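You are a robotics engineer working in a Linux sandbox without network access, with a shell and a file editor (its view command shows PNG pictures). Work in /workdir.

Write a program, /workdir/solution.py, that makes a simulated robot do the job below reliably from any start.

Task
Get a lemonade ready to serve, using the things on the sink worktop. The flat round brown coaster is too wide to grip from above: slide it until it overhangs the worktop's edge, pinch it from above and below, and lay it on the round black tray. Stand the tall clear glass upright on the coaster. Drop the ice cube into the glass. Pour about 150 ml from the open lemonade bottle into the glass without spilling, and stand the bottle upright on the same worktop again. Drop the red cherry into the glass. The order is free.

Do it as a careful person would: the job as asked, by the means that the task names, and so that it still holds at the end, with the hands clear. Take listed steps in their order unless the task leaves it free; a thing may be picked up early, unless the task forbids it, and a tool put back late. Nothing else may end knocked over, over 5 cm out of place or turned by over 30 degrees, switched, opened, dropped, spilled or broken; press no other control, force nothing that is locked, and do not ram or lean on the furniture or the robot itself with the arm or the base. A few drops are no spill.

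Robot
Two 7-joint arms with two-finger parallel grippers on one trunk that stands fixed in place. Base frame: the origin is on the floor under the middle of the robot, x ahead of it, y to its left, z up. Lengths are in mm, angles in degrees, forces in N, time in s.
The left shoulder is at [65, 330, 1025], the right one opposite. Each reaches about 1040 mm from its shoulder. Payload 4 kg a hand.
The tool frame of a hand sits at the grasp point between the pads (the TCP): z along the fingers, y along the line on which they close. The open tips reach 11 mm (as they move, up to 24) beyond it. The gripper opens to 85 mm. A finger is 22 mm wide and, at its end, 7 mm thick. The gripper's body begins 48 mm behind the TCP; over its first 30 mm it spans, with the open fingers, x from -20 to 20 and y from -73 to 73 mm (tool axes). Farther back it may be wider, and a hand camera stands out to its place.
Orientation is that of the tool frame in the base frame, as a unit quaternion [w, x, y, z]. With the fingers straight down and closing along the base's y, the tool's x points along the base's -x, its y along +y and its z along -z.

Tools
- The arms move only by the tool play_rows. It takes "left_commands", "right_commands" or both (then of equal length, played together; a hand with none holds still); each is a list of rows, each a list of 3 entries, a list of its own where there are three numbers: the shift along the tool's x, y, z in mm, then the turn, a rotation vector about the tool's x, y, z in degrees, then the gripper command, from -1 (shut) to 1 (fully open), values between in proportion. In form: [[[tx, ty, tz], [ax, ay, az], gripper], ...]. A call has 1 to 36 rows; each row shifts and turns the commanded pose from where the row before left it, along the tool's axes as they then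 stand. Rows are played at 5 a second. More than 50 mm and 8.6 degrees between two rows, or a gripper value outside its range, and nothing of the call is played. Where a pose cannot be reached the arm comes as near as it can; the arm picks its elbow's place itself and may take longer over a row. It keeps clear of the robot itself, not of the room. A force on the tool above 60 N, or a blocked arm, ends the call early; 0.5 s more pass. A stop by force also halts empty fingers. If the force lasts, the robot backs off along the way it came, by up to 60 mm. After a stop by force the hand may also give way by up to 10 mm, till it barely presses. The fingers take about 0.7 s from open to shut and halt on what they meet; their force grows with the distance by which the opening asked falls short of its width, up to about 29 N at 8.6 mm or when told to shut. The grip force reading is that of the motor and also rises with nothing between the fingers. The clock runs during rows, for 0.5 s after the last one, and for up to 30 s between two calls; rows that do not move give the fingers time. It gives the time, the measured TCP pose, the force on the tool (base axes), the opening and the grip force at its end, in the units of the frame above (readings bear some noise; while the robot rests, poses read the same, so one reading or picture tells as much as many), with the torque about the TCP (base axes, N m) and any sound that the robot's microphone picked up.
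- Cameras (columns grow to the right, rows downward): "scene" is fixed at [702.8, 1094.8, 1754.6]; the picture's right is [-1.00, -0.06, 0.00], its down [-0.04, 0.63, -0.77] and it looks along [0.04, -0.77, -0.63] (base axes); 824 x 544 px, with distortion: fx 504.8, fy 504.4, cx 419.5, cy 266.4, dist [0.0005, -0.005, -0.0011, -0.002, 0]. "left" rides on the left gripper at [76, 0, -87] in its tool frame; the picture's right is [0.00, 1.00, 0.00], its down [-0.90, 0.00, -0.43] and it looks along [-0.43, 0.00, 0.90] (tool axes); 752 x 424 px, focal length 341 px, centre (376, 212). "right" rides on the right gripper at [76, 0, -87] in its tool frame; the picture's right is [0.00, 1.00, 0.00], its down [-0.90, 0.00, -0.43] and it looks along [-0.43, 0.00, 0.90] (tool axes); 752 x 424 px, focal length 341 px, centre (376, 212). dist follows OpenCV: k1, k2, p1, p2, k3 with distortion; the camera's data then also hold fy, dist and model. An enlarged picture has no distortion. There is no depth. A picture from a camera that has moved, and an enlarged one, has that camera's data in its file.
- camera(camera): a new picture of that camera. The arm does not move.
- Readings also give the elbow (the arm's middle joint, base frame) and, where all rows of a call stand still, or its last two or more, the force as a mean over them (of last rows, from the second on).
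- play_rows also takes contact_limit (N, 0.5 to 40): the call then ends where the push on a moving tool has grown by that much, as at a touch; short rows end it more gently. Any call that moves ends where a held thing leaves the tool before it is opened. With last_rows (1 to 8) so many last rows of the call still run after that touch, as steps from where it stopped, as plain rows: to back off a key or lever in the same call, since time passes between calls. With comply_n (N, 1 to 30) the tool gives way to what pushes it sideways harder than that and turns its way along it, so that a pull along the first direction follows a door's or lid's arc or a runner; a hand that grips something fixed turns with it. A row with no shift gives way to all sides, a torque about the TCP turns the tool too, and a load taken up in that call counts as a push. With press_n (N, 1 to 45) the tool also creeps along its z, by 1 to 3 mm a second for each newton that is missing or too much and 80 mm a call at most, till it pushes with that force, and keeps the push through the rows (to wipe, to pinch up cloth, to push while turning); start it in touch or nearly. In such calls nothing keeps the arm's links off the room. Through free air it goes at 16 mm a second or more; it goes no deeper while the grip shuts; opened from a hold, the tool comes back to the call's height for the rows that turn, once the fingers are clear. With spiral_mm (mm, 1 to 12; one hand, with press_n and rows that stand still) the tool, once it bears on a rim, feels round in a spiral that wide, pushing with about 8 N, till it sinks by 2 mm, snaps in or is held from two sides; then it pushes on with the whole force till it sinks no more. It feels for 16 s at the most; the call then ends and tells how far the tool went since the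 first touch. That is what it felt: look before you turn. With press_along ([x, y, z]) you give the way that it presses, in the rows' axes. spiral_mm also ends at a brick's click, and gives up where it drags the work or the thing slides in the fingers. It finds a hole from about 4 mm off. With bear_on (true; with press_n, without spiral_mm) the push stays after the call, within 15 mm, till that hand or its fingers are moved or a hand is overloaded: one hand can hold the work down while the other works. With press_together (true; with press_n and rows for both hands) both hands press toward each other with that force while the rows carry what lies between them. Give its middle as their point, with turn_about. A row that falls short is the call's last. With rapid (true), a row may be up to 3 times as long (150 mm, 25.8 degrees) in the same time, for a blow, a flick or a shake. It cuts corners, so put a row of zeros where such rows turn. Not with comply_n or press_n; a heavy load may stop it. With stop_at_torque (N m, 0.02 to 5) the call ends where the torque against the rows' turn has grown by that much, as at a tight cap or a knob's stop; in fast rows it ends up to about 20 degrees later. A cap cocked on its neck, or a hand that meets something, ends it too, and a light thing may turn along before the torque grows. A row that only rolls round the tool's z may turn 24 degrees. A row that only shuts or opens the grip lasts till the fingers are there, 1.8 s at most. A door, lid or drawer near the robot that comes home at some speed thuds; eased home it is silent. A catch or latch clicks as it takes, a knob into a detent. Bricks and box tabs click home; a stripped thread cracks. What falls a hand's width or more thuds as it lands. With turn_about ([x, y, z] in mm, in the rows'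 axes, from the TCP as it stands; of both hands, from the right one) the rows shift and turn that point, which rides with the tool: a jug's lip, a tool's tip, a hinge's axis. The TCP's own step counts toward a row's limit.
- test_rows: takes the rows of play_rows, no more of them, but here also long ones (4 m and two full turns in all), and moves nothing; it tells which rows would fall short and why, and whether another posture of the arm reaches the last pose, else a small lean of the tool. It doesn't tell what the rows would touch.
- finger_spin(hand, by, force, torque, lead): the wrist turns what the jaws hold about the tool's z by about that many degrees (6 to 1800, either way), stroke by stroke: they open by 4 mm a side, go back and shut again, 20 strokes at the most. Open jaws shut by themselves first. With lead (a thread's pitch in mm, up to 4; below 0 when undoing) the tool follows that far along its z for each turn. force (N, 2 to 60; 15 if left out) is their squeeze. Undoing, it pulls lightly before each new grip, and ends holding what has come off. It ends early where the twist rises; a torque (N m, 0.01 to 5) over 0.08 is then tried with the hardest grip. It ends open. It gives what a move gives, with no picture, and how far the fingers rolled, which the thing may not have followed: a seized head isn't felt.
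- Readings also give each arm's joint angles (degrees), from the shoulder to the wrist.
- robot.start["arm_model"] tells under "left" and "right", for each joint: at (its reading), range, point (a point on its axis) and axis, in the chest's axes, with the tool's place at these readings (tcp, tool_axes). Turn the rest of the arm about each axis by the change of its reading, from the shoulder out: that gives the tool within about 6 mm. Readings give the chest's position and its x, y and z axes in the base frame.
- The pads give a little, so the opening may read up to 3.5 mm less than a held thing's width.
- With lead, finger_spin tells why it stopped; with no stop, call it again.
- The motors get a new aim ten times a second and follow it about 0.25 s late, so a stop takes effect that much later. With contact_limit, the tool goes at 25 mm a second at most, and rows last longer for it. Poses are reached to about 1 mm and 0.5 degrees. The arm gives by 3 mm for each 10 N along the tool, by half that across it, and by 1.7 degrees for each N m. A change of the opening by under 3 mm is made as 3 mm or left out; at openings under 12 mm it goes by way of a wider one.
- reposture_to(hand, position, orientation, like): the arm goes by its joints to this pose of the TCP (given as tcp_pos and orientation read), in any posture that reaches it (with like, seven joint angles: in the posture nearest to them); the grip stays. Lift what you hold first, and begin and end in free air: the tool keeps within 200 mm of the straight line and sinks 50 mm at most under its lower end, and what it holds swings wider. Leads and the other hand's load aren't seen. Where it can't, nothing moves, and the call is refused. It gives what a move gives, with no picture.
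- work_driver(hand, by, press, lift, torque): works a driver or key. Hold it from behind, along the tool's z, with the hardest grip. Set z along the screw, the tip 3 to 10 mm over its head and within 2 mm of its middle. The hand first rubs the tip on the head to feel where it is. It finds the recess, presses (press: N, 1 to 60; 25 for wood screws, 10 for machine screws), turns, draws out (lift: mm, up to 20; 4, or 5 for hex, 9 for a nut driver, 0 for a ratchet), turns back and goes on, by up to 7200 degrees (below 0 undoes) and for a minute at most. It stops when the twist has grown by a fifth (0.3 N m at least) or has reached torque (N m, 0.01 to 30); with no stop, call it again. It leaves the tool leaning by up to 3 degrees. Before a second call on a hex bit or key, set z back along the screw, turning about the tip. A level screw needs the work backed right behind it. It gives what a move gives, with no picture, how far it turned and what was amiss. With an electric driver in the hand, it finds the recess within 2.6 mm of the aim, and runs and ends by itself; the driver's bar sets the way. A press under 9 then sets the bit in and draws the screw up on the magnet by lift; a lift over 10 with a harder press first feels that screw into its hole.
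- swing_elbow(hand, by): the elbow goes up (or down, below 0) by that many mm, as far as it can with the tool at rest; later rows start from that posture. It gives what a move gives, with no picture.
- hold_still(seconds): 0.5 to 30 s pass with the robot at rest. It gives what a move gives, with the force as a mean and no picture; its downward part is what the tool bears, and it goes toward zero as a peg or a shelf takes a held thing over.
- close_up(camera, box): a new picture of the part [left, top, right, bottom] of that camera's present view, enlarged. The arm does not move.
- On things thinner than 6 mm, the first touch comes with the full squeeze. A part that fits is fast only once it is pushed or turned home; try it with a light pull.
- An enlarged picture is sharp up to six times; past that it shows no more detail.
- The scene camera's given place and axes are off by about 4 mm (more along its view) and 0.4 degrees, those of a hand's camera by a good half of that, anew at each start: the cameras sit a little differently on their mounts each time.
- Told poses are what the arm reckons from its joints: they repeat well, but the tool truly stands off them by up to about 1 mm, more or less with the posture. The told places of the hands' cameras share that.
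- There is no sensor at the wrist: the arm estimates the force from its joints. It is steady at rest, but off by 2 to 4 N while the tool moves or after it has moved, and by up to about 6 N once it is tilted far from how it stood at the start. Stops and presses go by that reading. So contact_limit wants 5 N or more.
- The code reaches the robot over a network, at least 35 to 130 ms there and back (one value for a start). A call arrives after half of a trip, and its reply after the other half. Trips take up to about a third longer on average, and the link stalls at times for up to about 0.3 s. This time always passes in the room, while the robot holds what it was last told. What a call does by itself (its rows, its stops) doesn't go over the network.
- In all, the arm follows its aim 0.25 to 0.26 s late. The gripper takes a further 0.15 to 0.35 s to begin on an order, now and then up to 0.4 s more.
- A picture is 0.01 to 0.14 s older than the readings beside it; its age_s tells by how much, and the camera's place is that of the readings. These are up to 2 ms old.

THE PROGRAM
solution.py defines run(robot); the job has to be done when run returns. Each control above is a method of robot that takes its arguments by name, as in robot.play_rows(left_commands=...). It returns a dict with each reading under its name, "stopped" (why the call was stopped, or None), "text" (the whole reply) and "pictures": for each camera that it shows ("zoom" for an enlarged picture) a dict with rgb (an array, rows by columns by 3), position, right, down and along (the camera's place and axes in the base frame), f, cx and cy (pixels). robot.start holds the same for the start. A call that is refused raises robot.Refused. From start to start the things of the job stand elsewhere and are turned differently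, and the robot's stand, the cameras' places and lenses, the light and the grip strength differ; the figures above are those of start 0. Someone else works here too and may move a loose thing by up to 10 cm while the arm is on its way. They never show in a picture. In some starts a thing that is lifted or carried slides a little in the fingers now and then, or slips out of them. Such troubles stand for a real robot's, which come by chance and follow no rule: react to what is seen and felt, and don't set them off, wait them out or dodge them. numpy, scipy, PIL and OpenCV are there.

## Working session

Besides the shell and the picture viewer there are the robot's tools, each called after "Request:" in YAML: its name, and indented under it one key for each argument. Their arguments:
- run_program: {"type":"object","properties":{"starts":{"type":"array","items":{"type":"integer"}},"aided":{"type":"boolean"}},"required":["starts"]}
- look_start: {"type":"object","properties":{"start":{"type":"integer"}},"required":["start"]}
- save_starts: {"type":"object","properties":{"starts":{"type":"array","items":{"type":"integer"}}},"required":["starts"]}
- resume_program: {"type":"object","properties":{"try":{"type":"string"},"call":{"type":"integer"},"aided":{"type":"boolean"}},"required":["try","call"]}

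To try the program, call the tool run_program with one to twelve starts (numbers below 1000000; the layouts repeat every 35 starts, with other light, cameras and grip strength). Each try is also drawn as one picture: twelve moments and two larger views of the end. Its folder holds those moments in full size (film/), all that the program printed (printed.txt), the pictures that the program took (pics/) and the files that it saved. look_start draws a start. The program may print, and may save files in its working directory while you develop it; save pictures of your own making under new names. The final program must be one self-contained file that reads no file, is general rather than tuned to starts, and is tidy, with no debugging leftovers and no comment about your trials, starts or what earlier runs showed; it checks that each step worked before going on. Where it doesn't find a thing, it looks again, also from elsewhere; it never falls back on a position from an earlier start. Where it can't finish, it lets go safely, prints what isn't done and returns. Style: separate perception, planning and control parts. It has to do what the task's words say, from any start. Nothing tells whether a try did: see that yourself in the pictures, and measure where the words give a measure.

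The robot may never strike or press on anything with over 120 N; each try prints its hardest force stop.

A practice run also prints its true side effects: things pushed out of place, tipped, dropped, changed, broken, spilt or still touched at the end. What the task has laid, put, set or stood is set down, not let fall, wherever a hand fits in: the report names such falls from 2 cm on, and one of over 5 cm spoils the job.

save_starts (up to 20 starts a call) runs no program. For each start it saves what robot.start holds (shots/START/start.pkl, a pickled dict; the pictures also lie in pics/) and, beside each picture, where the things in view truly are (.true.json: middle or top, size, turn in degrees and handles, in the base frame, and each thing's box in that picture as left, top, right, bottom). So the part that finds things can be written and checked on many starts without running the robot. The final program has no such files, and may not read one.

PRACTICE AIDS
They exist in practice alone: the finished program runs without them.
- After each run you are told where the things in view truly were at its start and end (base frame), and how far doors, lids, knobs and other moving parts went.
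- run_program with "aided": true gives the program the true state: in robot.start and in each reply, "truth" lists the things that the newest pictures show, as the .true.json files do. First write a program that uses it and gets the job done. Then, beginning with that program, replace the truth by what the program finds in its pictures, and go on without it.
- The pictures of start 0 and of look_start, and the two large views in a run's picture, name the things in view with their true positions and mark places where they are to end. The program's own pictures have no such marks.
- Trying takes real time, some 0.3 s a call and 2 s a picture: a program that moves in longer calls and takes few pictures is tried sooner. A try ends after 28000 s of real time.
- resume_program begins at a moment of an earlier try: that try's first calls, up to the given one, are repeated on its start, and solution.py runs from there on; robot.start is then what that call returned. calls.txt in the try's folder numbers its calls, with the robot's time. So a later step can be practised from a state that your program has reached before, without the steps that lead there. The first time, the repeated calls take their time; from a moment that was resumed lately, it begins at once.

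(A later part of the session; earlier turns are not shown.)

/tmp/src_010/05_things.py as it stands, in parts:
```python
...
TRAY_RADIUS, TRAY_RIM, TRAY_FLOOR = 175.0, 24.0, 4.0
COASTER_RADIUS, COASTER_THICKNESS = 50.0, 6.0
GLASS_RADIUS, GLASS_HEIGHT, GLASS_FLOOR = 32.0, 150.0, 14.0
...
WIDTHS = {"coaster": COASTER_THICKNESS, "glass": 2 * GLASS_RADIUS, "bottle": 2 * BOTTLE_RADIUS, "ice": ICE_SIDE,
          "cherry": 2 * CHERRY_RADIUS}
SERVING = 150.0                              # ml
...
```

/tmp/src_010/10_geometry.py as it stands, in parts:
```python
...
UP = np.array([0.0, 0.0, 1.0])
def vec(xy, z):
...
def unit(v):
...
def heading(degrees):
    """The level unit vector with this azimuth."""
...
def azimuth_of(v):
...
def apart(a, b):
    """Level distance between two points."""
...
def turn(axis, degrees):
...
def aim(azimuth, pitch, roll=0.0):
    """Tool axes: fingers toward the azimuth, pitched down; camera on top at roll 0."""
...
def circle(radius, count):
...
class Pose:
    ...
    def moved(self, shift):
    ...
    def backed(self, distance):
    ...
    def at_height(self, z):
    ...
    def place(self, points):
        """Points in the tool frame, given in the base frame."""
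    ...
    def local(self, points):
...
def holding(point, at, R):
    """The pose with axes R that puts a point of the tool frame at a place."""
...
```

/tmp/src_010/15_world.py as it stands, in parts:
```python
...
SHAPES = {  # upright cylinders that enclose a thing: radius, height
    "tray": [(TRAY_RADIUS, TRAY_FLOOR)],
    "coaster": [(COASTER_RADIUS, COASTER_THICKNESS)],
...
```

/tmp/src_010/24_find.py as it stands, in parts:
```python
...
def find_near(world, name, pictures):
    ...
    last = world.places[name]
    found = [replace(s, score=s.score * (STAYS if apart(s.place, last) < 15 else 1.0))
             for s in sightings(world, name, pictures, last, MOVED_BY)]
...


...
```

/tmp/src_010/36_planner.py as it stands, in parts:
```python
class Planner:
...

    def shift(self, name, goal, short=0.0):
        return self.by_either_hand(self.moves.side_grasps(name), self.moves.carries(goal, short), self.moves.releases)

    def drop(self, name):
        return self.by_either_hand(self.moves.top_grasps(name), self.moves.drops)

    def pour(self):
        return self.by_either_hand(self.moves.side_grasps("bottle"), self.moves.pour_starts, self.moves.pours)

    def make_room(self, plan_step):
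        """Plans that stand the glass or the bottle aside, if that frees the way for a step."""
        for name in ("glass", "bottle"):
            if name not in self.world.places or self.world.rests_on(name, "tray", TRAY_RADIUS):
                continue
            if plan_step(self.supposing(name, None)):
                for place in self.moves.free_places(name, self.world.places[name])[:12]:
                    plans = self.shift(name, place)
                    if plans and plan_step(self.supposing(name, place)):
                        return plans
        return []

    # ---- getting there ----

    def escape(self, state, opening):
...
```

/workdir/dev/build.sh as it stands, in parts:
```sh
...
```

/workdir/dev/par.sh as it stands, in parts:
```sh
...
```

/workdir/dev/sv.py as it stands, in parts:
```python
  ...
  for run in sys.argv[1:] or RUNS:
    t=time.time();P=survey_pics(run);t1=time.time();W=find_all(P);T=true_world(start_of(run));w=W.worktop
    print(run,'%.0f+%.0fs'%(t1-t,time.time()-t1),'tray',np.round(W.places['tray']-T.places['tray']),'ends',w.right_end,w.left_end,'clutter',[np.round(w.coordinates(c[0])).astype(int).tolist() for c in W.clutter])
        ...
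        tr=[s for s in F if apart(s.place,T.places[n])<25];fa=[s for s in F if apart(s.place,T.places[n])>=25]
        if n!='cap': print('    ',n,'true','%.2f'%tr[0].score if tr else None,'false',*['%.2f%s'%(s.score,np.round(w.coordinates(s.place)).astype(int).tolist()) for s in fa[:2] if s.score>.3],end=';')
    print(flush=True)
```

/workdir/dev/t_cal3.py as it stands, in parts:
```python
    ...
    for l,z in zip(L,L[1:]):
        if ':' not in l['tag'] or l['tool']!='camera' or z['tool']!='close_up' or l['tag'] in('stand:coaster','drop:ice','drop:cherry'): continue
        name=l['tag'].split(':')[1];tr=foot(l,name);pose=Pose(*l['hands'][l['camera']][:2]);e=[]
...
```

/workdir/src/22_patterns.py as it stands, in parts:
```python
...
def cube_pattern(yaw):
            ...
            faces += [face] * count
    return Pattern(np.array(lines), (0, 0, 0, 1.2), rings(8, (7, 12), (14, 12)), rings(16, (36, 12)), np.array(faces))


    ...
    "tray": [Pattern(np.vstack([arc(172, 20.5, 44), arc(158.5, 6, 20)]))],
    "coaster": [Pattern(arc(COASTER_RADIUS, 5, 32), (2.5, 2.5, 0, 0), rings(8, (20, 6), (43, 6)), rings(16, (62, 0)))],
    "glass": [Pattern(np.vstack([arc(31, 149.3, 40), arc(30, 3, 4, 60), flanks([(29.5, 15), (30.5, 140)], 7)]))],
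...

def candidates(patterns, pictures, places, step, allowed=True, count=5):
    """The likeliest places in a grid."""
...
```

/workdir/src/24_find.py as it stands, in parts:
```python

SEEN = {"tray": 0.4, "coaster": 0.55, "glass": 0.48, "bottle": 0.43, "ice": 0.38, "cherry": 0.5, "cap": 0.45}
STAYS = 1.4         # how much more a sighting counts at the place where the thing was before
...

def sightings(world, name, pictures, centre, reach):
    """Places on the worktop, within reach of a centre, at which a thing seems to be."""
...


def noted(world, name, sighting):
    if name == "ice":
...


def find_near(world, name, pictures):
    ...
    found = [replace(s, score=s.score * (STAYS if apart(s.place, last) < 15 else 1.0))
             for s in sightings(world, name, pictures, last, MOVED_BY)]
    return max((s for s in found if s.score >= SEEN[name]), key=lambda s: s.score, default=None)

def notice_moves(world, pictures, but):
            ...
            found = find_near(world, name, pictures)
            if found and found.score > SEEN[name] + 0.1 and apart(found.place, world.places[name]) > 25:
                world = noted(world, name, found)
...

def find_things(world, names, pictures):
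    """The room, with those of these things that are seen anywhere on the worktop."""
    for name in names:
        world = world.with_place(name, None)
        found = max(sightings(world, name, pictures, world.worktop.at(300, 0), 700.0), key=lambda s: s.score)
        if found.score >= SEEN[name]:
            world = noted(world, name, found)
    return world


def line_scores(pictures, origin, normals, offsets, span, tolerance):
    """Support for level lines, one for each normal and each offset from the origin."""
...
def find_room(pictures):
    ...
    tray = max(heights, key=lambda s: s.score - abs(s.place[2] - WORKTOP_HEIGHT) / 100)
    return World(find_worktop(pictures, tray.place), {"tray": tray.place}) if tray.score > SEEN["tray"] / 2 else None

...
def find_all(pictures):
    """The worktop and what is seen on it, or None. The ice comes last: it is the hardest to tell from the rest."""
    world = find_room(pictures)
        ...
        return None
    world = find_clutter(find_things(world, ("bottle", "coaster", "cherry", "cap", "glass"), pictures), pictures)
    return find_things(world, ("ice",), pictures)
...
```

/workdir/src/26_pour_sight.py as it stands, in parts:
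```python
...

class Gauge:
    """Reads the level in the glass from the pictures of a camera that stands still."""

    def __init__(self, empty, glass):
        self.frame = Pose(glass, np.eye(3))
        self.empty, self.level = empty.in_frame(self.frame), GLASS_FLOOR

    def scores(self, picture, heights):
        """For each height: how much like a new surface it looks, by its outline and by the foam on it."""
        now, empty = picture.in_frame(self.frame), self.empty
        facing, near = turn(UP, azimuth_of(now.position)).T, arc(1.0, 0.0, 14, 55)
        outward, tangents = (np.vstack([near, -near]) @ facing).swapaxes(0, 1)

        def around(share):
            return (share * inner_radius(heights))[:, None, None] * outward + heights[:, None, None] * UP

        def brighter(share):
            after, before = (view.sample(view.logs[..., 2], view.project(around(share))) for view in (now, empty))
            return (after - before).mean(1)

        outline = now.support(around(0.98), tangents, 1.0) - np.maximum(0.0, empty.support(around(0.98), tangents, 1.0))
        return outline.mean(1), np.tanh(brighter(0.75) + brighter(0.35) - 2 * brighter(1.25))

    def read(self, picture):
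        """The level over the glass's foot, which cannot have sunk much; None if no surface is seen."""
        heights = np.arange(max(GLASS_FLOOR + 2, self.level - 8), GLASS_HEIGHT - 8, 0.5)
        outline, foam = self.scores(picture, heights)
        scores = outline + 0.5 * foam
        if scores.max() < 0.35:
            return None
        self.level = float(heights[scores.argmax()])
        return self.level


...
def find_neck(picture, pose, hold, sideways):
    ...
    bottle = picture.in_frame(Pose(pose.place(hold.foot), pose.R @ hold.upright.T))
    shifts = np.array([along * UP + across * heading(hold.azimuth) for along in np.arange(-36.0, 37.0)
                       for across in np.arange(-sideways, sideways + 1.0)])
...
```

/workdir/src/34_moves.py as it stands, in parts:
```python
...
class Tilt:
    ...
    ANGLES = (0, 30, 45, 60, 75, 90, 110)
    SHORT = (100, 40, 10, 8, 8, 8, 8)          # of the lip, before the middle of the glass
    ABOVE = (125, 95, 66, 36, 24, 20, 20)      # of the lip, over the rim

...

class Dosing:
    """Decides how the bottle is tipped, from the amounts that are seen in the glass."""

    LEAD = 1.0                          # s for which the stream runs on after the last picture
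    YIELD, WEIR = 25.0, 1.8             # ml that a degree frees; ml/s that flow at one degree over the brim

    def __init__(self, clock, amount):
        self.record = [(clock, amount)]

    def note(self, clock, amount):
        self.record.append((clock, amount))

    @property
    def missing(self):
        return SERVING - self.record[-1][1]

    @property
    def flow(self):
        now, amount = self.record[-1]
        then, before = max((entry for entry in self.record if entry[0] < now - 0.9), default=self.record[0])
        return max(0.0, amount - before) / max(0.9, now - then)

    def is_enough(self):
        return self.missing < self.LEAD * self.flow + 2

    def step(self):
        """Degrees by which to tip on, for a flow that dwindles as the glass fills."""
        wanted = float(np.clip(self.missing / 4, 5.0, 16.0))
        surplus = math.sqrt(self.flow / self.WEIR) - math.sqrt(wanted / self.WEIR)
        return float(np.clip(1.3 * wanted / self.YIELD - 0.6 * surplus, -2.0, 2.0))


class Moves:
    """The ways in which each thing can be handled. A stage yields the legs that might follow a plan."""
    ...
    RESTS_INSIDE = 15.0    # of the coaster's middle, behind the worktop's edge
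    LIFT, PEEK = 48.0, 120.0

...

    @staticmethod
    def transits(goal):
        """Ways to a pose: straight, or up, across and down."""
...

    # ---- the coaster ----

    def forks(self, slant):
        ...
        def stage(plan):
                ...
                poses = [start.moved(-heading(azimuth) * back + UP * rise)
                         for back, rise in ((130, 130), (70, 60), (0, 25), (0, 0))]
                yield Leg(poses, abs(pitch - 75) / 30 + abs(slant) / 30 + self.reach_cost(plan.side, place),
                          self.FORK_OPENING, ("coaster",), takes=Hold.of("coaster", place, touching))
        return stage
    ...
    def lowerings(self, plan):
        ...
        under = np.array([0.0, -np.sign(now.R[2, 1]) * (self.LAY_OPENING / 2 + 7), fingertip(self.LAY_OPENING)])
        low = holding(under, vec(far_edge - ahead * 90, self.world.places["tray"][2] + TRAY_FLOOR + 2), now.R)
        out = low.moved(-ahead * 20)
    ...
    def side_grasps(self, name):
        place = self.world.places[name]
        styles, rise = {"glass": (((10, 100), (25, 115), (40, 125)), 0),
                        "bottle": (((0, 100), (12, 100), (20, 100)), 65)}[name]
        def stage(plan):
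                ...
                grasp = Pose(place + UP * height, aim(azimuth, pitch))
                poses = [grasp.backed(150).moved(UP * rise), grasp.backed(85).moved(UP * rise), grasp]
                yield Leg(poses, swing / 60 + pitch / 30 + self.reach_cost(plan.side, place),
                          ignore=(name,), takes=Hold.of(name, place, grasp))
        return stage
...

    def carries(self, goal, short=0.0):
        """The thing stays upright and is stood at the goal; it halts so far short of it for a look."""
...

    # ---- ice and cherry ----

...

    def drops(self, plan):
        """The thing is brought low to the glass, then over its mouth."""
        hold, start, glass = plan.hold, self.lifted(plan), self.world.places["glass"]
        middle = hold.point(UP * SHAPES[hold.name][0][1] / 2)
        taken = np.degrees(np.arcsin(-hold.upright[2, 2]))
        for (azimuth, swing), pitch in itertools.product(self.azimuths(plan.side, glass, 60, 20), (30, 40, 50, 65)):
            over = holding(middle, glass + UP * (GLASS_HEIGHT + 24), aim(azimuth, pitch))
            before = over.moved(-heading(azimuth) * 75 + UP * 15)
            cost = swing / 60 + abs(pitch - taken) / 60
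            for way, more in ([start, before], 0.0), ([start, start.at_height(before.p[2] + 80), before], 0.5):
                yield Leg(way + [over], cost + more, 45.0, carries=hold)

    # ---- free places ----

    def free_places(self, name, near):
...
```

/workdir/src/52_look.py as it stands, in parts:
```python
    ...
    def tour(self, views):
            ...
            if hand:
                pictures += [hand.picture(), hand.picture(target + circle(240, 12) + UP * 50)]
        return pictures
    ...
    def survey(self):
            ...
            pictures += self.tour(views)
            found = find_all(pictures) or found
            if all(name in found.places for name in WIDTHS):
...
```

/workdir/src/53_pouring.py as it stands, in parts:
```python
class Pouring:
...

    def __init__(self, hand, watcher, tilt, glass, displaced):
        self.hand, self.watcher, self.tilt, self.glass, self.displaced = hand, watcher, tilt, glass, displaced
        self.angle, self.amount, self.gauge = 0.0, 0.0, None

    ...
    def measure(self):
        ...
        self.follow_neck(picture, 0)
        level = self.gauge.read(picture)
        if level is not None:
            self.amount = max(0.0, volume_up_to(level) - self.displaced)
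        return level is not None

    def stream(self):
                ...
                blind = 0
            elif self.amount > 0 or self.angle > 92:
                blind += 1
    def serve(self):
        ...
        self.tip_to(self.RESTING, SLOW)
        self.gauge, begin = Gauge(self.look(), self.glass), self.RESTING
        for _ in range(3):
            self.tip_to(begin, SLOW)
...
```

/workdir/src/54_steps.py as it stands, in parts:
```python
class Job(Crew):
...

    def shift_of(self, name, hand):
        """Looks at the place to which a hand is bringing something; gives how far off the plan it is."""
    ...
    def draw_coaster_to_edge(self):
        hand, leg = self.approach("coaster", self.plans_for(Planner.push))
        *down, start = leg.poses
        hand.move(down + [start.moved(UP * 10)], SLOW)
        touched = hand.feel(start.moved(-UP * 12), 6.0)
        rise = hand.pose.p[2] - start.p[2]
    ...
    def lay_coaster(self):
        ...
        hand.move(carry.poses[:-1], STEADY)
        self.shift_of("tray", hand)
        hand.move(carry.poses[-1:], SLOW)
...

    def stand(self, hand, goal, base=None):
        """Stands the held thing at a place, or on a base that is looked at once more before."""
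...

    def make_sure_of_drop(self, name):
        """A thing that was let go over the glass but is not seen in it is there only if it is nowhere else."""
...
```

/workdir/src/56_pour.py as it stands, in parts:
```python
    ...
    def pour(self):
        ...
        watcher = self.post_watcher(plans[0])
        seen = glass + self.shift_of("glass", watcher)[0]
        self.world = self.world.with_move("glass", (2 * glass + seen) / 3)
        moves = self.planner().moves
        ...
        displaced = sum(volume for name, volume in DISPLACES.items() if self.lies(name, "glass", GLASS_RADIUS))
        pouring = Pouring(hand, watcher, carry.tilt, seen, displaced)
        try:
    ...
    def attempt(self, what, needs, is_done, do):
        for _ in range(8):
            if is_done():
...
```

```bash
cd /workdir; python3 - <<'E'
import re
def sub(f,a,b,n=1):
    s=open(f).read(); assert s.count(a)>=1,(f,a); open(f,'w').write(s.replace(a,b) if n==0 else s.replace(a,b,n))
def cut(f,a,b,new):
    s=open(f).read(); i=s.index(a); j=s.index(b,i) if b else len(s); open(f,'w').write(s[:i]+new+s[j:])
# patterns
f='src/22_patterns.py'
sub(f,'''Pattern(np.array(lines), (0, 0, 0, 1.2), rings(8, (7, 12), (14, 12)), rings(16, (36, 12)), np.array(faces))''',
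'''Pattern(np.array(lines), (0, -1.5, 0, 1.2), rings(8, (7, 12), (14, 12)), rings(16, (36, 12)),
                   np.array(faces))''')
sub(f,'''[Pattern(arc(COASTER_RADIUS, 5, 32), (2.5, 2.5, 0, 0), rings(8, (20, 6), (43, 6)), rings(16, (62, 0)))]''','''[Pattern(arc(COASTER_RADIUS, 5, 32))]''')
sub(f,'allowed=True, count=5','allowed=True, count=6')
# find
f='src/24_find.py'
sub(f,'''SEEN = {"tray": 0.4, "coaster": 0.55, "glass": 0.48, "bottle": 0.43, "ice": 0.38, "cherry": 0.5, "cap": 0.45}''',
'''SEEN = {"tray": 0.33, "coaster": 0.42, "glass": 0.48, "bottle": 0.43, "ice": 0.55, "cherry": 0.5, "cap": 0.45}''')
cut(f,'def sightings(','def noted(','''def sightings(world, name, pictures, centre=None):
    """Places at which a thing seems to be, best first: around a centre, or anywhere on the worktop."""
    worktop = world.worktop
    if name in ("ice", "cap"):
        pictures = [picture.without(world.bodies(but=("tray", name)), worktop.surface(8)) for picture in pictures]
    places = grid(worktop.at(300, 0), 700.0, 6.0) if centre is None else grid(centre, MOVED_BY, 6.0)
    places = world.set_down(name, places)
    rough = candidates(PATTERNS[name], pictures, places, 6.0, worktop.margin(places) > -10)
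    return sorted((sharpen(PATTERNS[name], pictures, place, 6.0, 1.5) for place in rough), key=lambda s: -s.score)


''')
sub(f,'sightings(world, name, pictures, last, MOVED_BY)','sightings(world, name, pictures, last)')
sub(f,'''found.score > SEEN[name] + 0.1 and''','''found.score > 0.55 and''')
cut(f,'def find_things(','def line_scores','''def find_things(world, names, pictures):
    """The room, with those of these things that are plainly seen on the worktop."""
    for name in names:
        found = sightings(world, name, pictures)[0]
        if found.score >= SEEN[name]:
            world = noted(world, name, found)
    return world


''')
sub(f,'tray.score > SEEN["tray"] / 2','tray.score > 0.2')
sub(f,'''    """The worktop and what is seen on it, or None. The ice comes last: it is the hardest to tell from the rest."""''','''    """The worktop and what is plainly seen on it, or None. The ice is too faint to be sure of from afar."""''')
cut(f,'''    world = find_clutter(find_things(''',None,'''    return find_clutter(find_things(world, ("bottle", "coaster", "cherry", "cap", "glass"), pictures), pictures)


def find_slide(picture, pose, hold):
    """The hold on the glass as it is now, which may have slid down in the fingers."""
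    places = pose.place(hold.foot) - UP * np.arange(60.0)[:, None]
    found = best_of(PATTERNS[hold.name], [picture], places, 1.0)
    return replace(hold, foot=pose.local(found.place)) if found.score > 0.4 else hold


def novelty(before, after, glass):
    """How much the lower part of the glass differs between two pictures from one place, against their grain."""
    across = np.cross(UP, unit(vec(before.position - glass, 0.0)))
    plane = np.array([across, UP, np.zeros(3)])
    patch = glass + UP * (GLASS_FLOOR + 22) + grid(np.zeros(3), 36, 0.5) @ plane
    inside = (np.abs((patch - glass) @ across) < 24) & (before.shows(patch) * after.shows(patch) > 0.5)
    if inside.mean() < 0.3:
        return 0.0

    def details(picture, shifts):
        logs = picture.logs()
        for shift in shifts:
            values = picture.sample(logs, picture.project(patch + shift))
            yield values - cv2.GaussianBlur(values, (0, 0), 10)

    new, = details(after, [np.zeros(3)])
    change = np.min([cv2.GaussianBlur(((new - old) ** 2).mean(2), (0, 0), 2)
                     for old in details(before, grid(np.zeros(3), 1.5, 0.5).reshape(-1, 3) @ plane)], 0)[inside]
    return float(np.sqrt(np.percentile(change, 98) / np.percentile(change, 25)))
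''')
# gauge
f='src/26_pour_sight.py'
cut(f,'class Gauge','NECK =','''class Gauge:
    """Reads the level in the glass for a camera that stands still: the lemonade changes the look of the far wall."""

    HEIGHTS = np.arange(10.0, 145.0, 0.5)
    WET = 0.022    # the change in relative brightness from which the wall counts as wet

    def __init__(self, picture, glass, filled):
        """filled: the ml that are in the glass already."""
        far = -arc(1.0, 0.0, 31, 60)[:, 0] @ turn(UP, azimuth_of(picture.position - glass)).T
        heights = self.HEIGHTS[:, None, None]
        self.pixels = picture.project(glass + inner_radius(heights) * far + heights * UP)
        self.open = np.array([filled == 0 or volume_up_to(height) > filled for height in self.HEIGHTS])
        self.dry, self.has_risen = [self.wall(picture)], False

    def wall(self, picture):
        return picture.sample(picture.logs(), self.pixels)

    def read(self, picture):
        """The ml up to the surface; None if it is not seen to have risen."""
        wall = self.wall(picture)
        change = wall - np.array(self.dry)
        change -= np.median(change[:, self.HEIGHTS > 105], (1, 2), keepdims=True)
        strength = np.percentile(np.abs(change).mean(3).min(0), 25, axis=1)
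        wet = np.cumsum(np.clip(strength / self.WET - 1, -1, 1) * self.open)
        if wet.max() >= 8:
            self.has_risen = True
            return volume_up_to(max(GLASS_FLOOR, self.HEIGHTS[wet.argmax()]))
        if not self.has_risen:
            self.dry.append(wall)
        return None


''')
sub(f,'np.arange(-36.0, 37.0)','np.arange(-60.0, 31.0)')
# moves
f='src/34_moves.py'
sub(f,'SHORT = (100, 40, 10, 8, 8, 8, 8)   ','SHORT = (100, 40, 10, 6, 4, 4, 4)   ')
sub(f,'ABOVE = (125, 95, 66, 36, 24, 20, 20) ','ABOVE = (140, 110, 75, 38, 24, 20, 20)')
cut(f,'class Dosing','class Moves','''class Dosing:
    """Decides how the bottle is tipped, from the amounts that are seen in the glass."""

    PERIOD, LEAD = 2.0, 1.0    # s between two pictures; s for which the stream runs on after the last one
    YIELD, WEIR = 25.0, 1.8    # ml that a degree frees; ml/s that flow at one degree over the brim

    def __init__(self, clock, amount):
        self.record = [(clock, amount)]

    def note(self, clock, amount):
        self.record.append((clock, amount))

    @property
    def missing(self):
        return SERVING - self.record[-1][1]

    @property
    def flow(self):
        now, amount = self.record[-1]
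        then, before = max((entry for entry in self.record if entry[0] < now - 0.9), default=self.record[0])
        return float(np.clip((amount - before) / max(0.9, now - then), 0.0, 14.0))

    def is_enough(self):
        return self.missing <= (self.LEAD + self.PERIOD / 2) * self.flow

    def step(self):
        """Degrees by which to tip on, for a flow that dwindles as the glass fills."""
        wanted = float(np.clip(self.missing / 5, 3.5, 10.0))
        surplus = math.sqrt(self.flow / self.WEIR) - math.sqrt(wanted / self.WEIR)
        return float(np.clip(self.PERIOD * wanted / self.YIELD - 0.6 * surplus, -2.0, 1.0))


''')
sub(f,'LIFT, PEEK = 48.0, 120.0','LIFT = 66.0            # of a carried thing\'s foot: it clears the tray\'s rim even if the thing slides a little')
sub(f,'''                         for back, rise in ((130, 130), (70, 60), (0, 25), (0, 0))]
                yield Leg(poses, abs(pitch - 75) / 30 + abs(slant) / 30 + self.reach_cost(plan.side, place),
                          self.FORK_OPENING, ("coaster",), takes=Hold.of("coaster", place, touching))''',
'''                         for back, rise in ((130, 130), (70, 60), (0, 25), (0, 0))]
                yield Leg(poses, abs(pitch - 75) / 30 + abs(slant) / 30 + self.reach_cost(plan.side, place),
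                          self.FORK_OPENING, ("coaster",), takes=Hold.of("coaster", place, touching), looks=3)''')
sub(f,'+ TRAY_FLOOR + 2), now.R)','+ TRAY_FLOOR + 5), now.R)')
sub(f,'''(((10, 100), (25, 115), (40, 125)), 0)''','''(((10, 88), (25, 98), (40, 115)), 0)''')
sub(f,'''                poses = [grasp.backed(150).moved(UP * rise), grasp.backed(85).moved(UP * rise), grasp]
                yield Leg(poses, swing / 60 + pitch / 30 + self.reach_cost(plan.side, place),
                          ignore=(name,), takes=Hold.of(name, place, grasp))''','''                poses = [grasp.backed(back).moved(UP * rise * share)
                         for back, share in ((150, 1), (90, 1), (66, 0.5), (44, 0), (22, 0), (0, 0))]
                yield Leg(poses, swing / 60 + pitch / 30 + self.reach_cost(plan.side, place),
                          ignore=(name,), takes=Hold.of(name, place, grasp), looks=5)''')
cut(f,'    def carries(','    @staticmethod\n    def releases','''    def carries(self, goal, halts=False):
        """The thing stays upright and is stood at the goal. It may halt where the camera sees the goal past it."""
        def stage(plan):
            hold, start = plan.hold, self.lifted(plan)
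            for azimuth, swing in self.azimuths(plan.side, goal, 60, 20):
                down = holding(hold.foot, goal, hold.level(azimuth))
                over = holding(hold.foot, vec(goal, self.world.worktop.height + self.LIFT), down.R)
                aside = heading(azimuth + 90) * np.copysign(160, (start.p - goal) @ heading(azimuth + 90))
                halt = over.moved(aside - heading(azimuth) * 150) if halts else over
                for way, cost in self.detours(plan.side, start, halt):
                    yield Leg(way + [over, down], cost + swing / 60, WIDTHS[hold.name], ("coaster",), hold)
        return stage

''')
cut(f,'    def drops(','    # ---- free places','''    def drops(self, plan):
        """The thing is brought to where the camera sees the glass's floor, then near the glass and over its mouth."""
        hold, start, glass = plan.hold, self.lifted(plan), self.world.places["glass"]
        middle = hold.point(UP * SHAPES[hold.name][0][1] / 2)
        taken = np.degrees(np.arcsin(-hold.upright[2, 2]))
        for (azimuth, swing), pitch in itertools.product(self.azimuths(plan.side, glass, 60, 20), (30, 40, 50, 65)):
            view = sighting(glass + UP * 30, aim(azimuth, min(pitch, 35)), 10, 290)
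            over = holding(middle, glass + UP * (GLASS_HEIGHT + 24), aim(azimuth, pitch))
            near = over.moved(-heading(azimuth) * 75 + UP * 15)
            high = [pose.at_height(near.p[2] + 80) for pose in (start, view)]
            for way, more in ([start], 0.0), ([start, high[0]], 0.4), ([start, *high], 0.8):
                yield Leg(way + [view, near, over], swing / 60 + abs(pitch - taken) / 60 + more, 45.0, carries=hold)

''')
f='src/36_planner.py'
sub(f,'''    def shift(self, name, goal, short=0.0):
        return self.by_either_hand(self.moves.side_grasps(name), self.moves.carries(goal, short), self.moves.releases)''','''    def shift(self, name, goal, halts=False):
        return self.by_either_hand(self.moves.side_grasps(name), self.moves.carries(goal, halts), self.moves.releases)''')
# look
f='src/52_look.py'
sub(f,'''[hand.picture(), hand.picture(target + circle(240, 12) + UP * 50)]''','''[hand.picture(), hand.picture(target + np.vstack([circle(230, 12), circle(130, 12) + UP * 160]))]''')
cut(f,'            found = find_all(pictures) or found',None,'''            self.world = found = find_all(pictures) or found
            if all(name in self.world.places or self.search(name, pictures) for name in WIDTHS):
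                break

    def inspect(self, name, place, slants):
        """Looks around a place from close by; tells whether the thing was found there."""
        height, others = SHAPES[name][-1][1], self.world.with_place(name, None)
        for slant in slants:
            hand = self.view(place + UP * height / 2, slant, 48, 260 + height)
            if hand:
                pictures = [hand.picture(), hand.picture(place + corners((-55, 55), (-55, 55), (0, height)))]
                found = sightings(others, name, pictures, place)[0]
                if found.score >= SEEN[name]:
                    self.world = noted(self.world, name, found)
                    return True
        return False

    def search(self, name, pictures):
        """Inspects the places at which these pictures hint at a thing; tells whether it was found."""
        return any(self.inspect(name, guess.place, (20, -35)) for guess in sightings(self.world, name, pictures)[:4])

    def look_for(self, name, hand):
        """Finds a thing again near its last place, and notices what else was moved; gives the whole view."""
        around = self.world.places[name] + body_points(name) * [1.6, 1.6, 1.15]
        pictures = [hand.picture(), hand.picture(around)]
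        held = [other.hold.name for other in self.hands.values() if other.hold]
        self.world = notice_moves(self.world, pictures, but=(name, *held))
        found = find_near(self.world, name, pictures)
        if found is None:
            raise Lost(name)
        self.world = noted(self.world, name, found)
        return pictures[0]

    def relocate(self, name):
        """Looks for a lost thing from other sides, and then all over the worktop; tells whether it was found."""
        if name in self.world.places and self.inspect(name, self.world.places[name], (0, -45, 45)):
            return True
        known, pictures = self.world if name == "tray" else self.world.with_place(name, None), []
        for views in self.SURVEYS:
            self.world = unexplored(known)
            pictures += self.tour(views)
            self.world = known
            if self.search(name, pictures):
                return True
        return False
''')
# pouring
f='src/53_pouring.py'
sub(f,'''    def __init__(self, hand, watcher, tilt, glass, displaced):
        self.hand, self.watcher, self.tilt, self.glass, self.displaced = hand, watcher, tilt, glass, displaced
        self.angle, self.amount, self.gauge = 0.0, 0.0, None''','''    def __init__(self, hand, watcher, tilt, glass, amount, displaced):
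        """amount, displaced: the ml of lemonade in the glass, and those that ice and cherry take up."""
        self.hand, self.watcher, self.tilt, self.glass = hand, watcher, tilt, glass
        self.amount, self.displaced = amount, displaced
        self.angle, self.gauge = 0.0, None''')
sub(f,'''        level = self.gauge.read(picture)
        if level is not None:
            self.amount = max(0.0, volume_up_to(level) - self.displaced)
        return level is not None''','''        filled = self.gauge.read(picture)
        if filled is not None:
            self.amount = max(0.0, filled - self.displaced)
        return filled is not None''')
sub(f,'elif self.amount > 0 or self.angle > 92','elif self.gauge.has_risen or self.angle > 92')
sub(f,'''        self.gauge, begin = Gauge(self.look(), self.glass), self.RESTING
''','''        self.gauge = Gauge(self.look(), self.glass, self.amount and self.amount + self.displaced)
        begin = self.RESTING
''')
sub('src/56_pour.py','Pouring(hand, watcher, carry.tilt, seen, displaced)','Pouring(hand, watcher, carry.tilt, seen, self.poured, displaced)')
sub('src/56_pour.py','''        seen = glass + self.shift_of("glass", watcher)[0]
''','''        seen = glass + self.shift_of("glass", watcher, glass)
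''')
sub('src/56_pour.py','for _ in range(8):','for _ in range(10):')
# steps
f='src/54_steps.py'
cut(f,'    def shift_of(','    # ---- the coaster','''    def shift_of(self, name, hand, planned):
        """Looks at the thing to which a hand is bringing something; gives how far it is off the planned place."""
        self.look_for(name, hand)
        if apart(planned, self.world.places[name]) > 15:
            raise Changed(f"the {name} is not where it was")
        return self.world.places[name] - planned

''')
sub(f,'''        *down, start = leg.poses
        hand.move(down + [start.moved(UP * 10)], SLOW)
''','''        start = leg.poses[-1]
        hand.move([start.moved(UP * 10)], SLOW)
''')
sub(f,'self.shift_of("tray", hand)','self.shift_of("tray", hand, self.world.places["tray"])')
cut(f,'    def stand(self','    # ---- ice and cherry','''    def mind_slide(self, hand):
        """Looks at the glass in the hand; if it has slid down, it needs a new plan."""
        old, hand.hold = hand.hold, find_slide(hand.picture(), hand.measured, hand.hold)
        if np.linalg.norm(hand.hold.foot - old.foot) > 10:
            raise Changed(f"the {old.name} has slid in the fingers")

    def stand(self, hand, goal, base=None):
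        """Stands the held thing at a place, or on a base that is looked at before and after."""
        self.stand_by(OTHER[hand.side])
        name, moves, shift = hand.hold.name, self.planner().moves, np.zeros(3)
        carry, release = self.onward(hand, moves.carries(goal, bool(base)), moves.releases).legs
        *way, over, down = carry.poses
        hand.move(way, STEADY)
        if base:
            self.mind_slide(hand)
            shift = self.shift_of(base, hand, self.world.places[base])
        hand.move([over.moved(shift)], STEADY)
        below = down.moved(shift - UP * 15)
        if not hand.feel(below) or (hand.pose.p[2] > down.p[2] + 8 and not hand.feel(below)):
            raise Trouble(f"the {name} met nothing to stand on")
        self.world = self.world.with_place(name, goal + shift)
        hand.open_to(OPEN)
        hand.move([pose.moved(hand.pose.p - down.p) for pose in release.poses], STEADY)
        if base:
            self.look_for(base, hand)
        self.look_for(name, hand)

    def stand_glass(self):
        goal = self.world.places["coaster"] + UP * COASTER_THICKNESS
        hand = self.holder("glass") or self.take_upright(
            "glass", self.plans_for(lambda planner: planner.shift("glass", goal, halts=True)))
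        self.stand(hand, self.world.places["coaster"] + UP * COASTER_THICKNESS, "coaster")

''')
cut(f,'    def drop(self','    def make_sure','''    def drop(self, name):
        hand = self.holder(name) or self.take_small(name)
        self.stand_by(OTHER[hand.side])
        *way, view, near, over = self.onward(hand, self.planner().moves.drops).legs[0].poses
        glass = self.world.places["glass"]
        lower_part = glass + corners((-40, 40), (-40, 40), (0, 75))
        hand.move([*way, view], STEADY)
        self.shift_of("glass", hand, glass)
        before = hand.picture(lower_part)
        hand.move([near], STEADY)
        shift = self.shift_of("glass", hand, glass)
        hand.move([over.moved(shift)], SLOW)
        hand.open_to(hand.width + 18)
        self.world = self.world.with_place(name, glass + shift + UP * GLASS_FLOOR)
        hand.move([near, view], STEADY)
        self.look_for("glass", hand)
        if novelty(before, hand.picture(lower_part), glass) < 3.0:
            self.make_sure_of_drop(name)

''')
E
cat dev/mock.py | head -120; dev/par.sh dev/sv.py 011_start35 011_start38 | head -3
```

```text
"""Kinematic stand-in for the robot, for checking the program's logic offline."""
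import sys,os,time,pickle,json; sys.path.insert(0,'/workdir'); sys.path.insert(0,'/workdir/dev')
import importlib.util
src=''.join(open(f).read() for f in sorted(__import__('glob').glob('/workdir/src/*.py'))+['/workdir/dev/log.py','/workdir/dev/truth.py']);fn='/tmp/mock_%d.py'%os.getpid();open(fn,'w').write(src)
spec=importlib.util.spec_from_file_location('solution',fn);S=importlib.util.module_from_spec(spec);sys.modules['solution']=S;spec.loader.exec_module(S)
from solution import np,Pose,Rotation,UP,vec,heading,turn,apart
from t_plan import true_world,arms_of
NAMES={'tray':'round tray','coaster':'coaster','glass':'tall glass','ice':'ice cube','bottle':'lemonade bottle','cherry':'cocktail cherry','cap':'lid'}
H={'tray':24,'coaster':6,'glass':150,'ice':24,'bottle':233,'cherry':19,'cap':16};WID={'coaster':6,'glass':62,'ice':26,'bottle':58,'cherry':20}
class Mock:
    class Refused(Exception): pass
    def __init__(s,n,seed=None):
        s.d=pickle.load(open(f'/workdir/shots/{n%35}/start.pkl','rb'));s.W=true_world(n%35);s.arms=arms_of(n%35);s.clock=0
        s.q={k:np.array(s.d[k+'_joint angles']) for k in S.SIDES};s.w={k:85. for k in S.SIDES};s.held={k:None for k in S.SIDES}
        s.P={k:s.fk(k) for k in S.SIDES};s.rng=np.random.default_rng(n);s.move=n>=35;s.moved=set();s.hits=[];s.vol=0.;s.tilt=0.;s.a0=s.rng.uniform(74,87);s.k=s.rng.uniform(.8,4);s.y=s.rng.uniform(15,30);s.t=0.;s.hist=[(0,0.)];s.tilts=[(0,0.)];s.slip=n>=70
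        s.start={**s.d,**s.reply()};s.start['pictures']=s.d['pictures']
    def fk(s,k):
        p,R,_,_=s.arms[k].forward(s.q[k][None]);return Pose(p[0],R[0])
    def truth(s):
        w=s.W.worktop
        T=[dict(name=NAMES[k],centre=list((p+UP*H[k]/2).round()),foot_top_z=[round(p[2]),0],yaw=s.W.ice_yaw,tilt=0) for k,p in s.W.places.items()]
        T+=[dict(name=n,centre=list(c[0]),foot_top_z=[910,0],tilt=0) for n,c in zip(('spray bottle','washing-up liquid'),s.W.clutter)]
        return T+[dict(name='right sink unit worktop',yaw=w.azimuth-90)]
    def flow(s):
        while s.t<s.clock:
            s.t+=.05
            if s.tilts[-1][0]<s.t-1 and s.tilts[-1][1]<60: continue
            a=np.interp(s.t-.25,*zip(*s.tilts[-60:]));s.vol+=.05*s.k*max(0,a-s.a0-s.vol/s.y)**2;s.hist.append((s.t,s.vol))
    def seen_volume(s): s.flow();v=np.interp(s.clock-.3,*zip(*s.hist));s.clock+=.3;return v
    def reply(s,stopped=None,text=''):
        s.flow();r=dict(stopped=stopped,text=text,clock=s.clock,truth=s.truth())
        for k in S.SIDES:
            x,y,z,w=Rotation.from_matrix(s.P[k].R).as_quat()
            r.update({k+'_tcp_pos':s.P[k].p,k+'_orientation':[w,x,y,z],k+'_joint angles':s.q[k],k+'_gripper_width':round(s.w[k],1),k+'_finger_force':28 if s.held[k] else 0,k+'_wrist_force':[0,0,0]})
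        return r
    def camera(s,camera): s.clock+=.2;return dict(s.reply(),pictures={camera:s.d['pictures'][camera]})
    def close_up(s,camera,box): s.clock+=.2;return dict(s.reply(),pictures={'zoom':s.d['pictures'][camera]})
    def hold_still(s,seconds): s.clock+=seconds; return s.reply()
    def reposture_to(s,hand,position,orientation,like):
        s.q[hand]=np.array(like);s.P[hand]=s.fk(hand);s.clock+=6;return s.reply()
    def test_rows(s,**kw):
        k='left' if 'left_commands' in kw else 'right';P,q=s.P[k],s.q[k][None]
        for t,a,g in kw[k+'_commands']:
            N=Pose(P.place(t),P.R@turn(a,1))
            for x in S.sweep([P,N],50,9)[1:]: q,m=s.arms[k].solve(q,[x],6)
            if m[0]>4: return dict(text='would fall short')
            P=N
        return dict(text='every row is in reach')
    def play_rows(s,contact_limit=None,**kw):
        k='left' if 'left_commands' in kw else 'right';rows=kw[k+'_commands'];assert 1<=len(rows)<=36;s.clock+=.1
        s.tilts.append((s.clock,s.tilts[-1][1]))
        for t,a,g in rows:
            assert np.linalg.norm(t)<=50 and np.linalg.norm(a)<=8.6 and -1<=g<=1
            N=Pose(s.P[k].place(t),s.P[k].R@turn(a,1));q,m=s.arms[k].solve(s.q[k][None],[N],6);s.clock+=.2
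            if m[0]>8: print('MOCK: out of reach',m)
            s.q[k]=q[0];old,s.P[k]=s.P[k],N;P=s.W.places;want=(g+1)*42.5
            if s.held[k]:
                n,loc,up=s.held[k]
                if n=='bottle': s.tilts.append((s.clock,np.degrees(np.arccos(min(1,(N.R@up)[2])))))
                if s.slip and n in('ice','cherry','coaster') and n+'slip' not in s.moved and s.rng.random()<.12 and N.p[2]>960:
                    s.moved.add(n+'slip');c=s.W.set_down(n,P[n]+np.r_[s.rng.normal(0,15,2),0]);r=S.SHAPES[n][0][0]
                    if s.W.worktop.margin(c)>15 and s.W.gap_to_things(c,(n,'coaster'))>r: P[n]=c;s.held[k]=None;s.w[k]=want;return s.reply('thing left')
                if want>WID[n]: s.held[k]=None;s.w[k]=want;P[n]=s.W.set_down(n,P[n])
                else:
                    P[n]=N.place(loc)
                    if contact_limit and P[n][2]<s.W.set_down(n,P[n])[2]: return s.reply('touch')
            else:
                s.w[k]=want
                if want<18:
                    for n in WID:
                        l=N.local(P[n]+UP*(min(H[n]/2,N.p[2]-P[n][2]) if H[n]<100 else N.p[2]-P[n][2]))
                        if np.abs(l[:2]).max()<12 and -15<l[2]<(70 if n=='coaster' else 28): s.held[k]=(n,N.local(P[n]),N.R[2]);s.w[k]=WID[n]
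                pts=N.place(S.hand_points(round(s.w[k])))
                if contact_limit and s.W.gap_to_room(pts).min()<0: return s.reply('touch')
                tip=N.place(S.lowest_corner(s.w[k],75))
                if tip[2]<915 and abs(s.w[k]-55)<1 and apart(tip,P['coaster'])<43: P['coaster']=vec(tip+S.unit(vec(P['coaster']-tip,0))*43,910)
                for n in WID:
                    if s.move and n not in s.moved and apart(N.p,P[n])<220 and N.p[2]<1120 and P[n][2]==910:
                        s.moved.add(n)
                        for _ in range(50):
                            c=P[n]+heading(s.rng.uniform(0,360))*s.rng.uniform(30,100);r=S.SHAPES[n][0][0]
                            if s.W.worktop.margin(c)>r+12 and s.W.gap_to_things(c,(n,))>r+10 and apart(c,P['tray'])>180+r and apart(c,N.p)>120: P[n]=c;break
            pts=N.place(S.hand_points(round(s.w[k])))
            g=min(s.W.gap_to_room(pts).min(),s.W.gap_to_things(pts,('coaster','ice','cherry')+((s.held[k][0],) if s.held[k] else ())).min())
            if g<-2: s.hits.append((round(s.clock),round(g)))
        s.clock+=.5
        return s.reply()
if __name__=='__main__':
    os.makedirs('/tmp/mock',exist_ok=True);os.chdir('/tmp/mock')
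    import io,contextlib
    for n in map(int,sys.argv[1:]):
        m=Mock(n);S.TRUE.clear();S.JOB[0]=None;t=time.time();f=io.StringIO()
        with contextlib.redirect_stdout(f): S.run(m)
        out=f.getvalue();open(f'/tmp/mock/{n}.txt','w').write(out);P=m.W.places
        ok=apart(P['coaster'],P['tray'])<30 and all(apart(P[k],P['coaster'])<15 for k in('glass','ice','cherry')) and abs(m.vol-150)<15 and not any(m.held.values())
        print(n,'OK' if ok else 'FAIL','sim %d cpu %d vol %d'%(m.clock,time.time()-t,m.vol),'swings',out.count(' repo'),'hits',m.hits[:3],[l[16:] for l in out.split('\n') if l.startswith(('While','MOCK','Trace'))][:6],flush=True)
011_start35 2+26s tray [ 0. -1.  0.] ends -551.0 659.0 clutter [[512, 137], [480, -169]]
     bottle true 0.62 false;     coaster true 0.74 false 0.44[539, 132];     cherry true 0.78 false;     glass true 0.69 false 0.31[214, 536];     ice true 0.35 false 0.35[43, 651] 0.33[108, 649];
011_start38 2+25s tray [ 3. -2.  0.] ends -547.0 661.0 clutter [[512, 142], [480, -166]]
```

```bash
cd /workdir; dev/build.sh; sed -i 's/W=find_all(P);T=/W=find_all(P);solution.sightings(W,"ice",P);T=/; s/for s in fa\[:2\] if s.score>.3\],end/for s in fa[:3] if s.score>.3],end/; s/if n!=.cap.: print/print/' dev/sv.py; dev/par.sh dev/sv.py $(ls runs | grep ^011) | sed 's/     / /g; s/ false;/;/g; s/true //g; s/ends.*//' | paste - -; cat dev/truth.py
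```

```text
011_start35 2+28s tray [ 0. -1.  0.] 	 bottle 0.62; coaster 0.81 false 0.32[422, -491]; cherry 0.78; cap 0.71; glass 0.69 false 0.31[214, 536]; ice 0.35 false 0.35[43, 651] 0.33[108, 649] 0.32[122, 643];
011_start38 6+26s tray [ 3. -2.  0.] 	 bottle 0.58; coaster 0.71 false 0.30[521, -292]; cherry 0.72; cap 0.70; glass 0.58 false 0.31[289, 437]; ice 0.47 false 0.37[76, -455];
011_start39 2+27s tray [-3. -1.  0.] 	 bottle 0.58; coaster 0.87; cherry 0.76; cap 0.64; glass 0.39 false 0.33[271, 469]; ice 0.57 false 0.35[-7, 388] 0.30[132, 653];
011_start43 2+31s tray [1. 5. 0.] 	 bottle 0.58; coaster 0.73; cherry 0.77; cap 0.64; glass 0.40 false 0.36[103, 381]; ice None false 0.34[46, 644] 0.33[123, 641] 0.30[-7, -273];
011_start47 2+31s tray [1. 3. 0.] 	 bottle 0.67; coaster 0.81 false 0.35[536, -419]; cherry 0.79; cap 0.78; glass 0.69 false 0.36[216, 487]; ice 0.41;
011_start48 2+30s tray [ 2. -1.  0.] 	 bottle 0.65; coaster 0.88; cherry 0.79; cap 0.64; glass 0.45 false 0.31[192, 402]; ice 0.43 false 0.32[125, 651];
011_start50 3+29s tray [ 0. -0.  0.] 	 bottle 0.52; coaster 0.66 false 0.35[581, -383]; cherry 0.72; cap 0.71; glass 0.63 false 0.34[42, 371]; ice 0.34;
011_start52 6+25s tray [1. 0. 0.] 	 bottle 0.57; coaster 0.77; cherry 0.74; cap 0.75; glass 0.75; ice 0.54 false 0.31[111, 650];
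011_start55 2+29s tray [ 1. -3.  0.] 	 bottle 0.59; coaster 0.73 false 0.30[545, 137]; cherry 0.71; cap 0.68; glass 0.51 false 0.34[211, 457]; ice 0.45;
011_start61 2+30s tray [-3. -1.  0.] 	 bottle 0.62; coaster 0.81; cherry 0.79; cap 0.68; glass 0.61; ice 0.35;
011_start65 2+31s tray [3. 2. 0.] 	 bottle 0.55; coaster 0.77 false 0.31[269, -547] 0.30[267, -380]; cherry 0.74; cap 0.73; glass 0.78; ice 0.51 false 0.36[-7, -418] 0.35[-7, -261] 0.35[-7, -353];
011_start67 2+30s tray [1. 2. 0.] 	 bottle 0.63; coaster 0.81 false 0.30[272, -485]; cherry 0.77; cap 0.76; glass 0.76; ice 0.56 false 0.36[523, -126];
# ---- mock only: truth instead of perception ----
def true_room():
    az=TRUE['top']['yaw']+90; tray=true_foot('tray'); return World(Worktop(vec(tray,910)-heading(az)*242,az,-550,655),{'tray':tray})
def find_room(pictures): return true_room()
def find_clutter(world,pictures): return replace(world,clutter=[(true_foot(k),60.,280.) for k in('spray','soap')])
def sightings(world,name,pictures,centre,reach):
    p=true_foot(name)+np.r_[np.random.normal(0,1,2),0]
    hidden=name in('ice','cherry') and apart(p,true_foot('glass'))<30
    return [Sighting(.0 if apart(p,centre)>reach or hidden else .8,p,int(round(TRUE['ice']['yaw']%90/7.5))%12)]
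def novelty(*a): return 9.
def find_neck(*a): return Sighting(.8,np.zeros(3))
def find_eye(p): return EYE
def _read(self,picture):
    v=JOB[0].link.robot.seen_volume()
    return None if v<5 else GLASS_FLOOR+(v+9)/2.47+np.random.normal(0,.5)
Gauge.read=_read
_P=Picture.__init__
def _init(self,data,hidden=()): Camera.__init__(self,data);self.free=np.ones((424,752),np.float32)
Picture.__init__=_init
```

```bash
cd /workdir; python3 - <<'E'
def sub(f,a,b):
    s=open(f).read(); assert s.count(a)>=1,(f,a); open(f,'w').write(s.replace(a,b,1))
sub('src/24_find.py','''    rough = candidates(PATTERNS[name], pictures, places, 6.0, worktop.margin(places) > -10)
''','''    allowed = worktop.margin(places) > (-10 if name == "coaster" else 20)
    rough = candidates(PATTERNS[name], pictures, places, 6.0, allowed)
''')
sub('src/24_find.py','''    found = [replace(s, score''','''    found = [replace(s, score''')
sub('dev/truth.py','pictures,centre,reach):','pictures,centre=None):')
sub('dev/truth.py','apart(p,centre)>reach or hidden','(centre is not None and apart(p,centre)>MOVED_BY*1.2) or hidden')
sub('dev/truth.py','''    return None if v<5 else GLASS_FLOOR+(v+9)/2.47+np.random.normal(0,.5)
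Gauge.read=_read''','''    self.has_risen=v>=5;return None if v<5 else v+9+np.random.normal(0,1.2)
Gauge.read=_read;Gauge.__init__=lambda *a:None
def find_slide(p,pose,hold): return hold''')
E
dev/build.sh; cat > /tmp/t.py <<'E'
import sys;sys.path.insert(0,'/workdir/dev')
from sv import *
for run in sys.argv[1:]:
    L=shots(run);o=[];T=true_world(start_of(run))
    for l in L:
        W=replace(T,places={k:foot(l,k) for k in T.places if k in l['truth']})
        if l['tag'].endswith(':ice') and l['tool']=='close_up':
            P=[pic(L[l['k']-1]),pic(l)];f=foot(l,'ice')
            S=sightings(W,'ice',P,f);S1=sightings(W,'ice',P[:1],f)
            o.append('%d%s %.2f%s w%.2f 2nd %.2f'%(l['k'],l['tag'][:3],S[0].score,np.round(S[0].place-f).astype(int)[:2].tolist(),S1[0].score,max([0]+[s.score for s in S+S1 if apart(s.place,f)>20])))
        if l['tag']=='stand:coaster' and l['tool']=='camera' and l['hands'][l['camera']][3]=='glass':
            p,R=l['hands'][l['camera']][:2];f=foot(l,'glass');s=best_of(PATTERNS['glass'],[pic(l)],f+UP*np.arange(-40.,40)[:,None],1.0)
            o.append('slide %.2f %d (grip %d)'%(s.score,(s.place-f)[2],p[2]-f[2]))
    print(run,*o[:9],sep=' | ')
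E
dev/par.sh /tmp/t.py 009_start{1,4,6,17} 010_start{2,10,12,15,27}
```

```text
009_start1 | slide 0.64 1 (grip 100) | 34app 0.54[-1, -1] w0.41 2nd 0.07 | 36app 0.57[0, -2] w0.46 2nd 0.15 | 40dro 0.37[-69, 109] w0.37 2nd 0.37
009_start4 | slide 0.51 -1 (grip 116) | 34app 0.48[-1, 0] w0.29 2nd 0.28 | 36app 0.54[-1, 1] w0.42 2nd 0.21 | 40dro 0.38[-117, 57] w0.38 2nd 0.38
009_start6 | slide 0.62 0 (grip 100) | 46app 0.60[1, 2] w0.42 2nd 0.25 | 48app 0.67[1, 2] w0.58 2nd 0.23 | 52dro 0.36[-112, 79] w0.36 2nd 0.36
009_start17 | slide 0.54 0 (grip 104) | 40app 0.70[1, -1] w0.58 2nd 0.10 | 42app 0.66[1, -1] w0.54 2nd 0.27 | 46dro 0.35[-126, 1] w0.35 2nd 0.35
010_start2 | slide 0.55 -2 (grip 105) | slide 0.52 -2 (grip 105)
010_start10 | slide 0.53 1 (grip 99) | slide 0.51 2 (grip 100) | 52app 0.70[0, 0] w0.53 2nd 0.49 | 54app 0.71[1, 1] w0.61 2nd 0.46 | 56app 0.52[0, 1] w0.51 2nd 0.42 | 58app 0.77[0, 1] w0.67 2nd 0.37 | 60app 0.73[0, 1] w0.63 2nd 0.45
010_start12 | slide 0.65 0 (grip 101) | slide 0.63 0 (grip 101) | slide 0.58 -1 (grip 100) | 58app 0.00[-104, -140] w0.00 2nd 0.00 | 60app 0.00[-104, -140] w0.00 2nd 0.00 | 62app 0.00[-104, -140] w0.00 2nd 0.00 | 64app 0.00[-104, -140] w0.00 2nd 0.00 | 66app 0.00[-104, -140] w0.00 2nd 0.00 | 68app 0.00[-104, -140] w0.00 2nd 0.00
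010_start15 | slide 0.46 0 (grip 135) | slide 0.47 1 (grip 136) | slide 0.50 2 (grip 136) | slide 0.40 6 (grip 138)
010_start27 | slide 0.63 1 (grip 101) | slide 0.63 0 (grip 101) | slide 0.63 0 (grip 100) | slide 0.65 0 (grip 101) | slide 0.66 0 (grip 101) | slide 0.67 1 (grip 102) | slide 0.65 1 (grip 101) | slide 0.65 1 (grip 101)
```

```bash
cd /workdir; export OMP_NUM_THREADS=1; cat > /tmp/t.py <<'E'
import sys;sys.path.insert(0,'/workdir/dev')
from sv import *
ims=[]
for run,ks in (('010_start10',(52,54,60)),('010_start12',(58,60)),('009_start4',(34,36,40)),('009_start1',(34,))):
    L=shots(run);T=true_world(start_of(run))
    for k in ks:
        l=L[k];W=replace(T,places={n:foot(l,n) for n in T.places if n in l['truth']});P=[pic(L[k-1]),pic(l)];c=l['places'].get('ice',foot(l,'ice'))
        if run[-2:]=='12': W=replace(W,clutter=[(T.worktop.at(480,-168),60,280),(T.worktop.at(512,138),60,280)])
        S=sightings(W,'ice',P,c);im=np.ascontiguousarray(P[0].rgb[...,::-1])
        for s in S[:3]:
            x,y=P[0].project(s.place+UP*12);cv2.circle(im,(int(x),int(y)),30,(0,0,255),1);cv2.putText(im,'%.2f'%s.score,(int(x)+30,int(y)),0,.8,(0,0,255),2)
        ims.append(label(im,'%s %d'%(run,k)))
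sheet(ims,3,.75)
E
python3 /tmp/t.py
```

```text
Traceback (most recent call last):
  File "/tmp/t.py", line 7, in <module>
    l=L[k];W=replace(T,places={n:foot(l,n) for n in T.places if n in l['truth']});P=[pic(L[k-1]),pic(l)];c=l['places'].get('ice',foot(l,'ice'))
                                                                                                           ~^^^^^^^^^^
KeyError: 'places'
```

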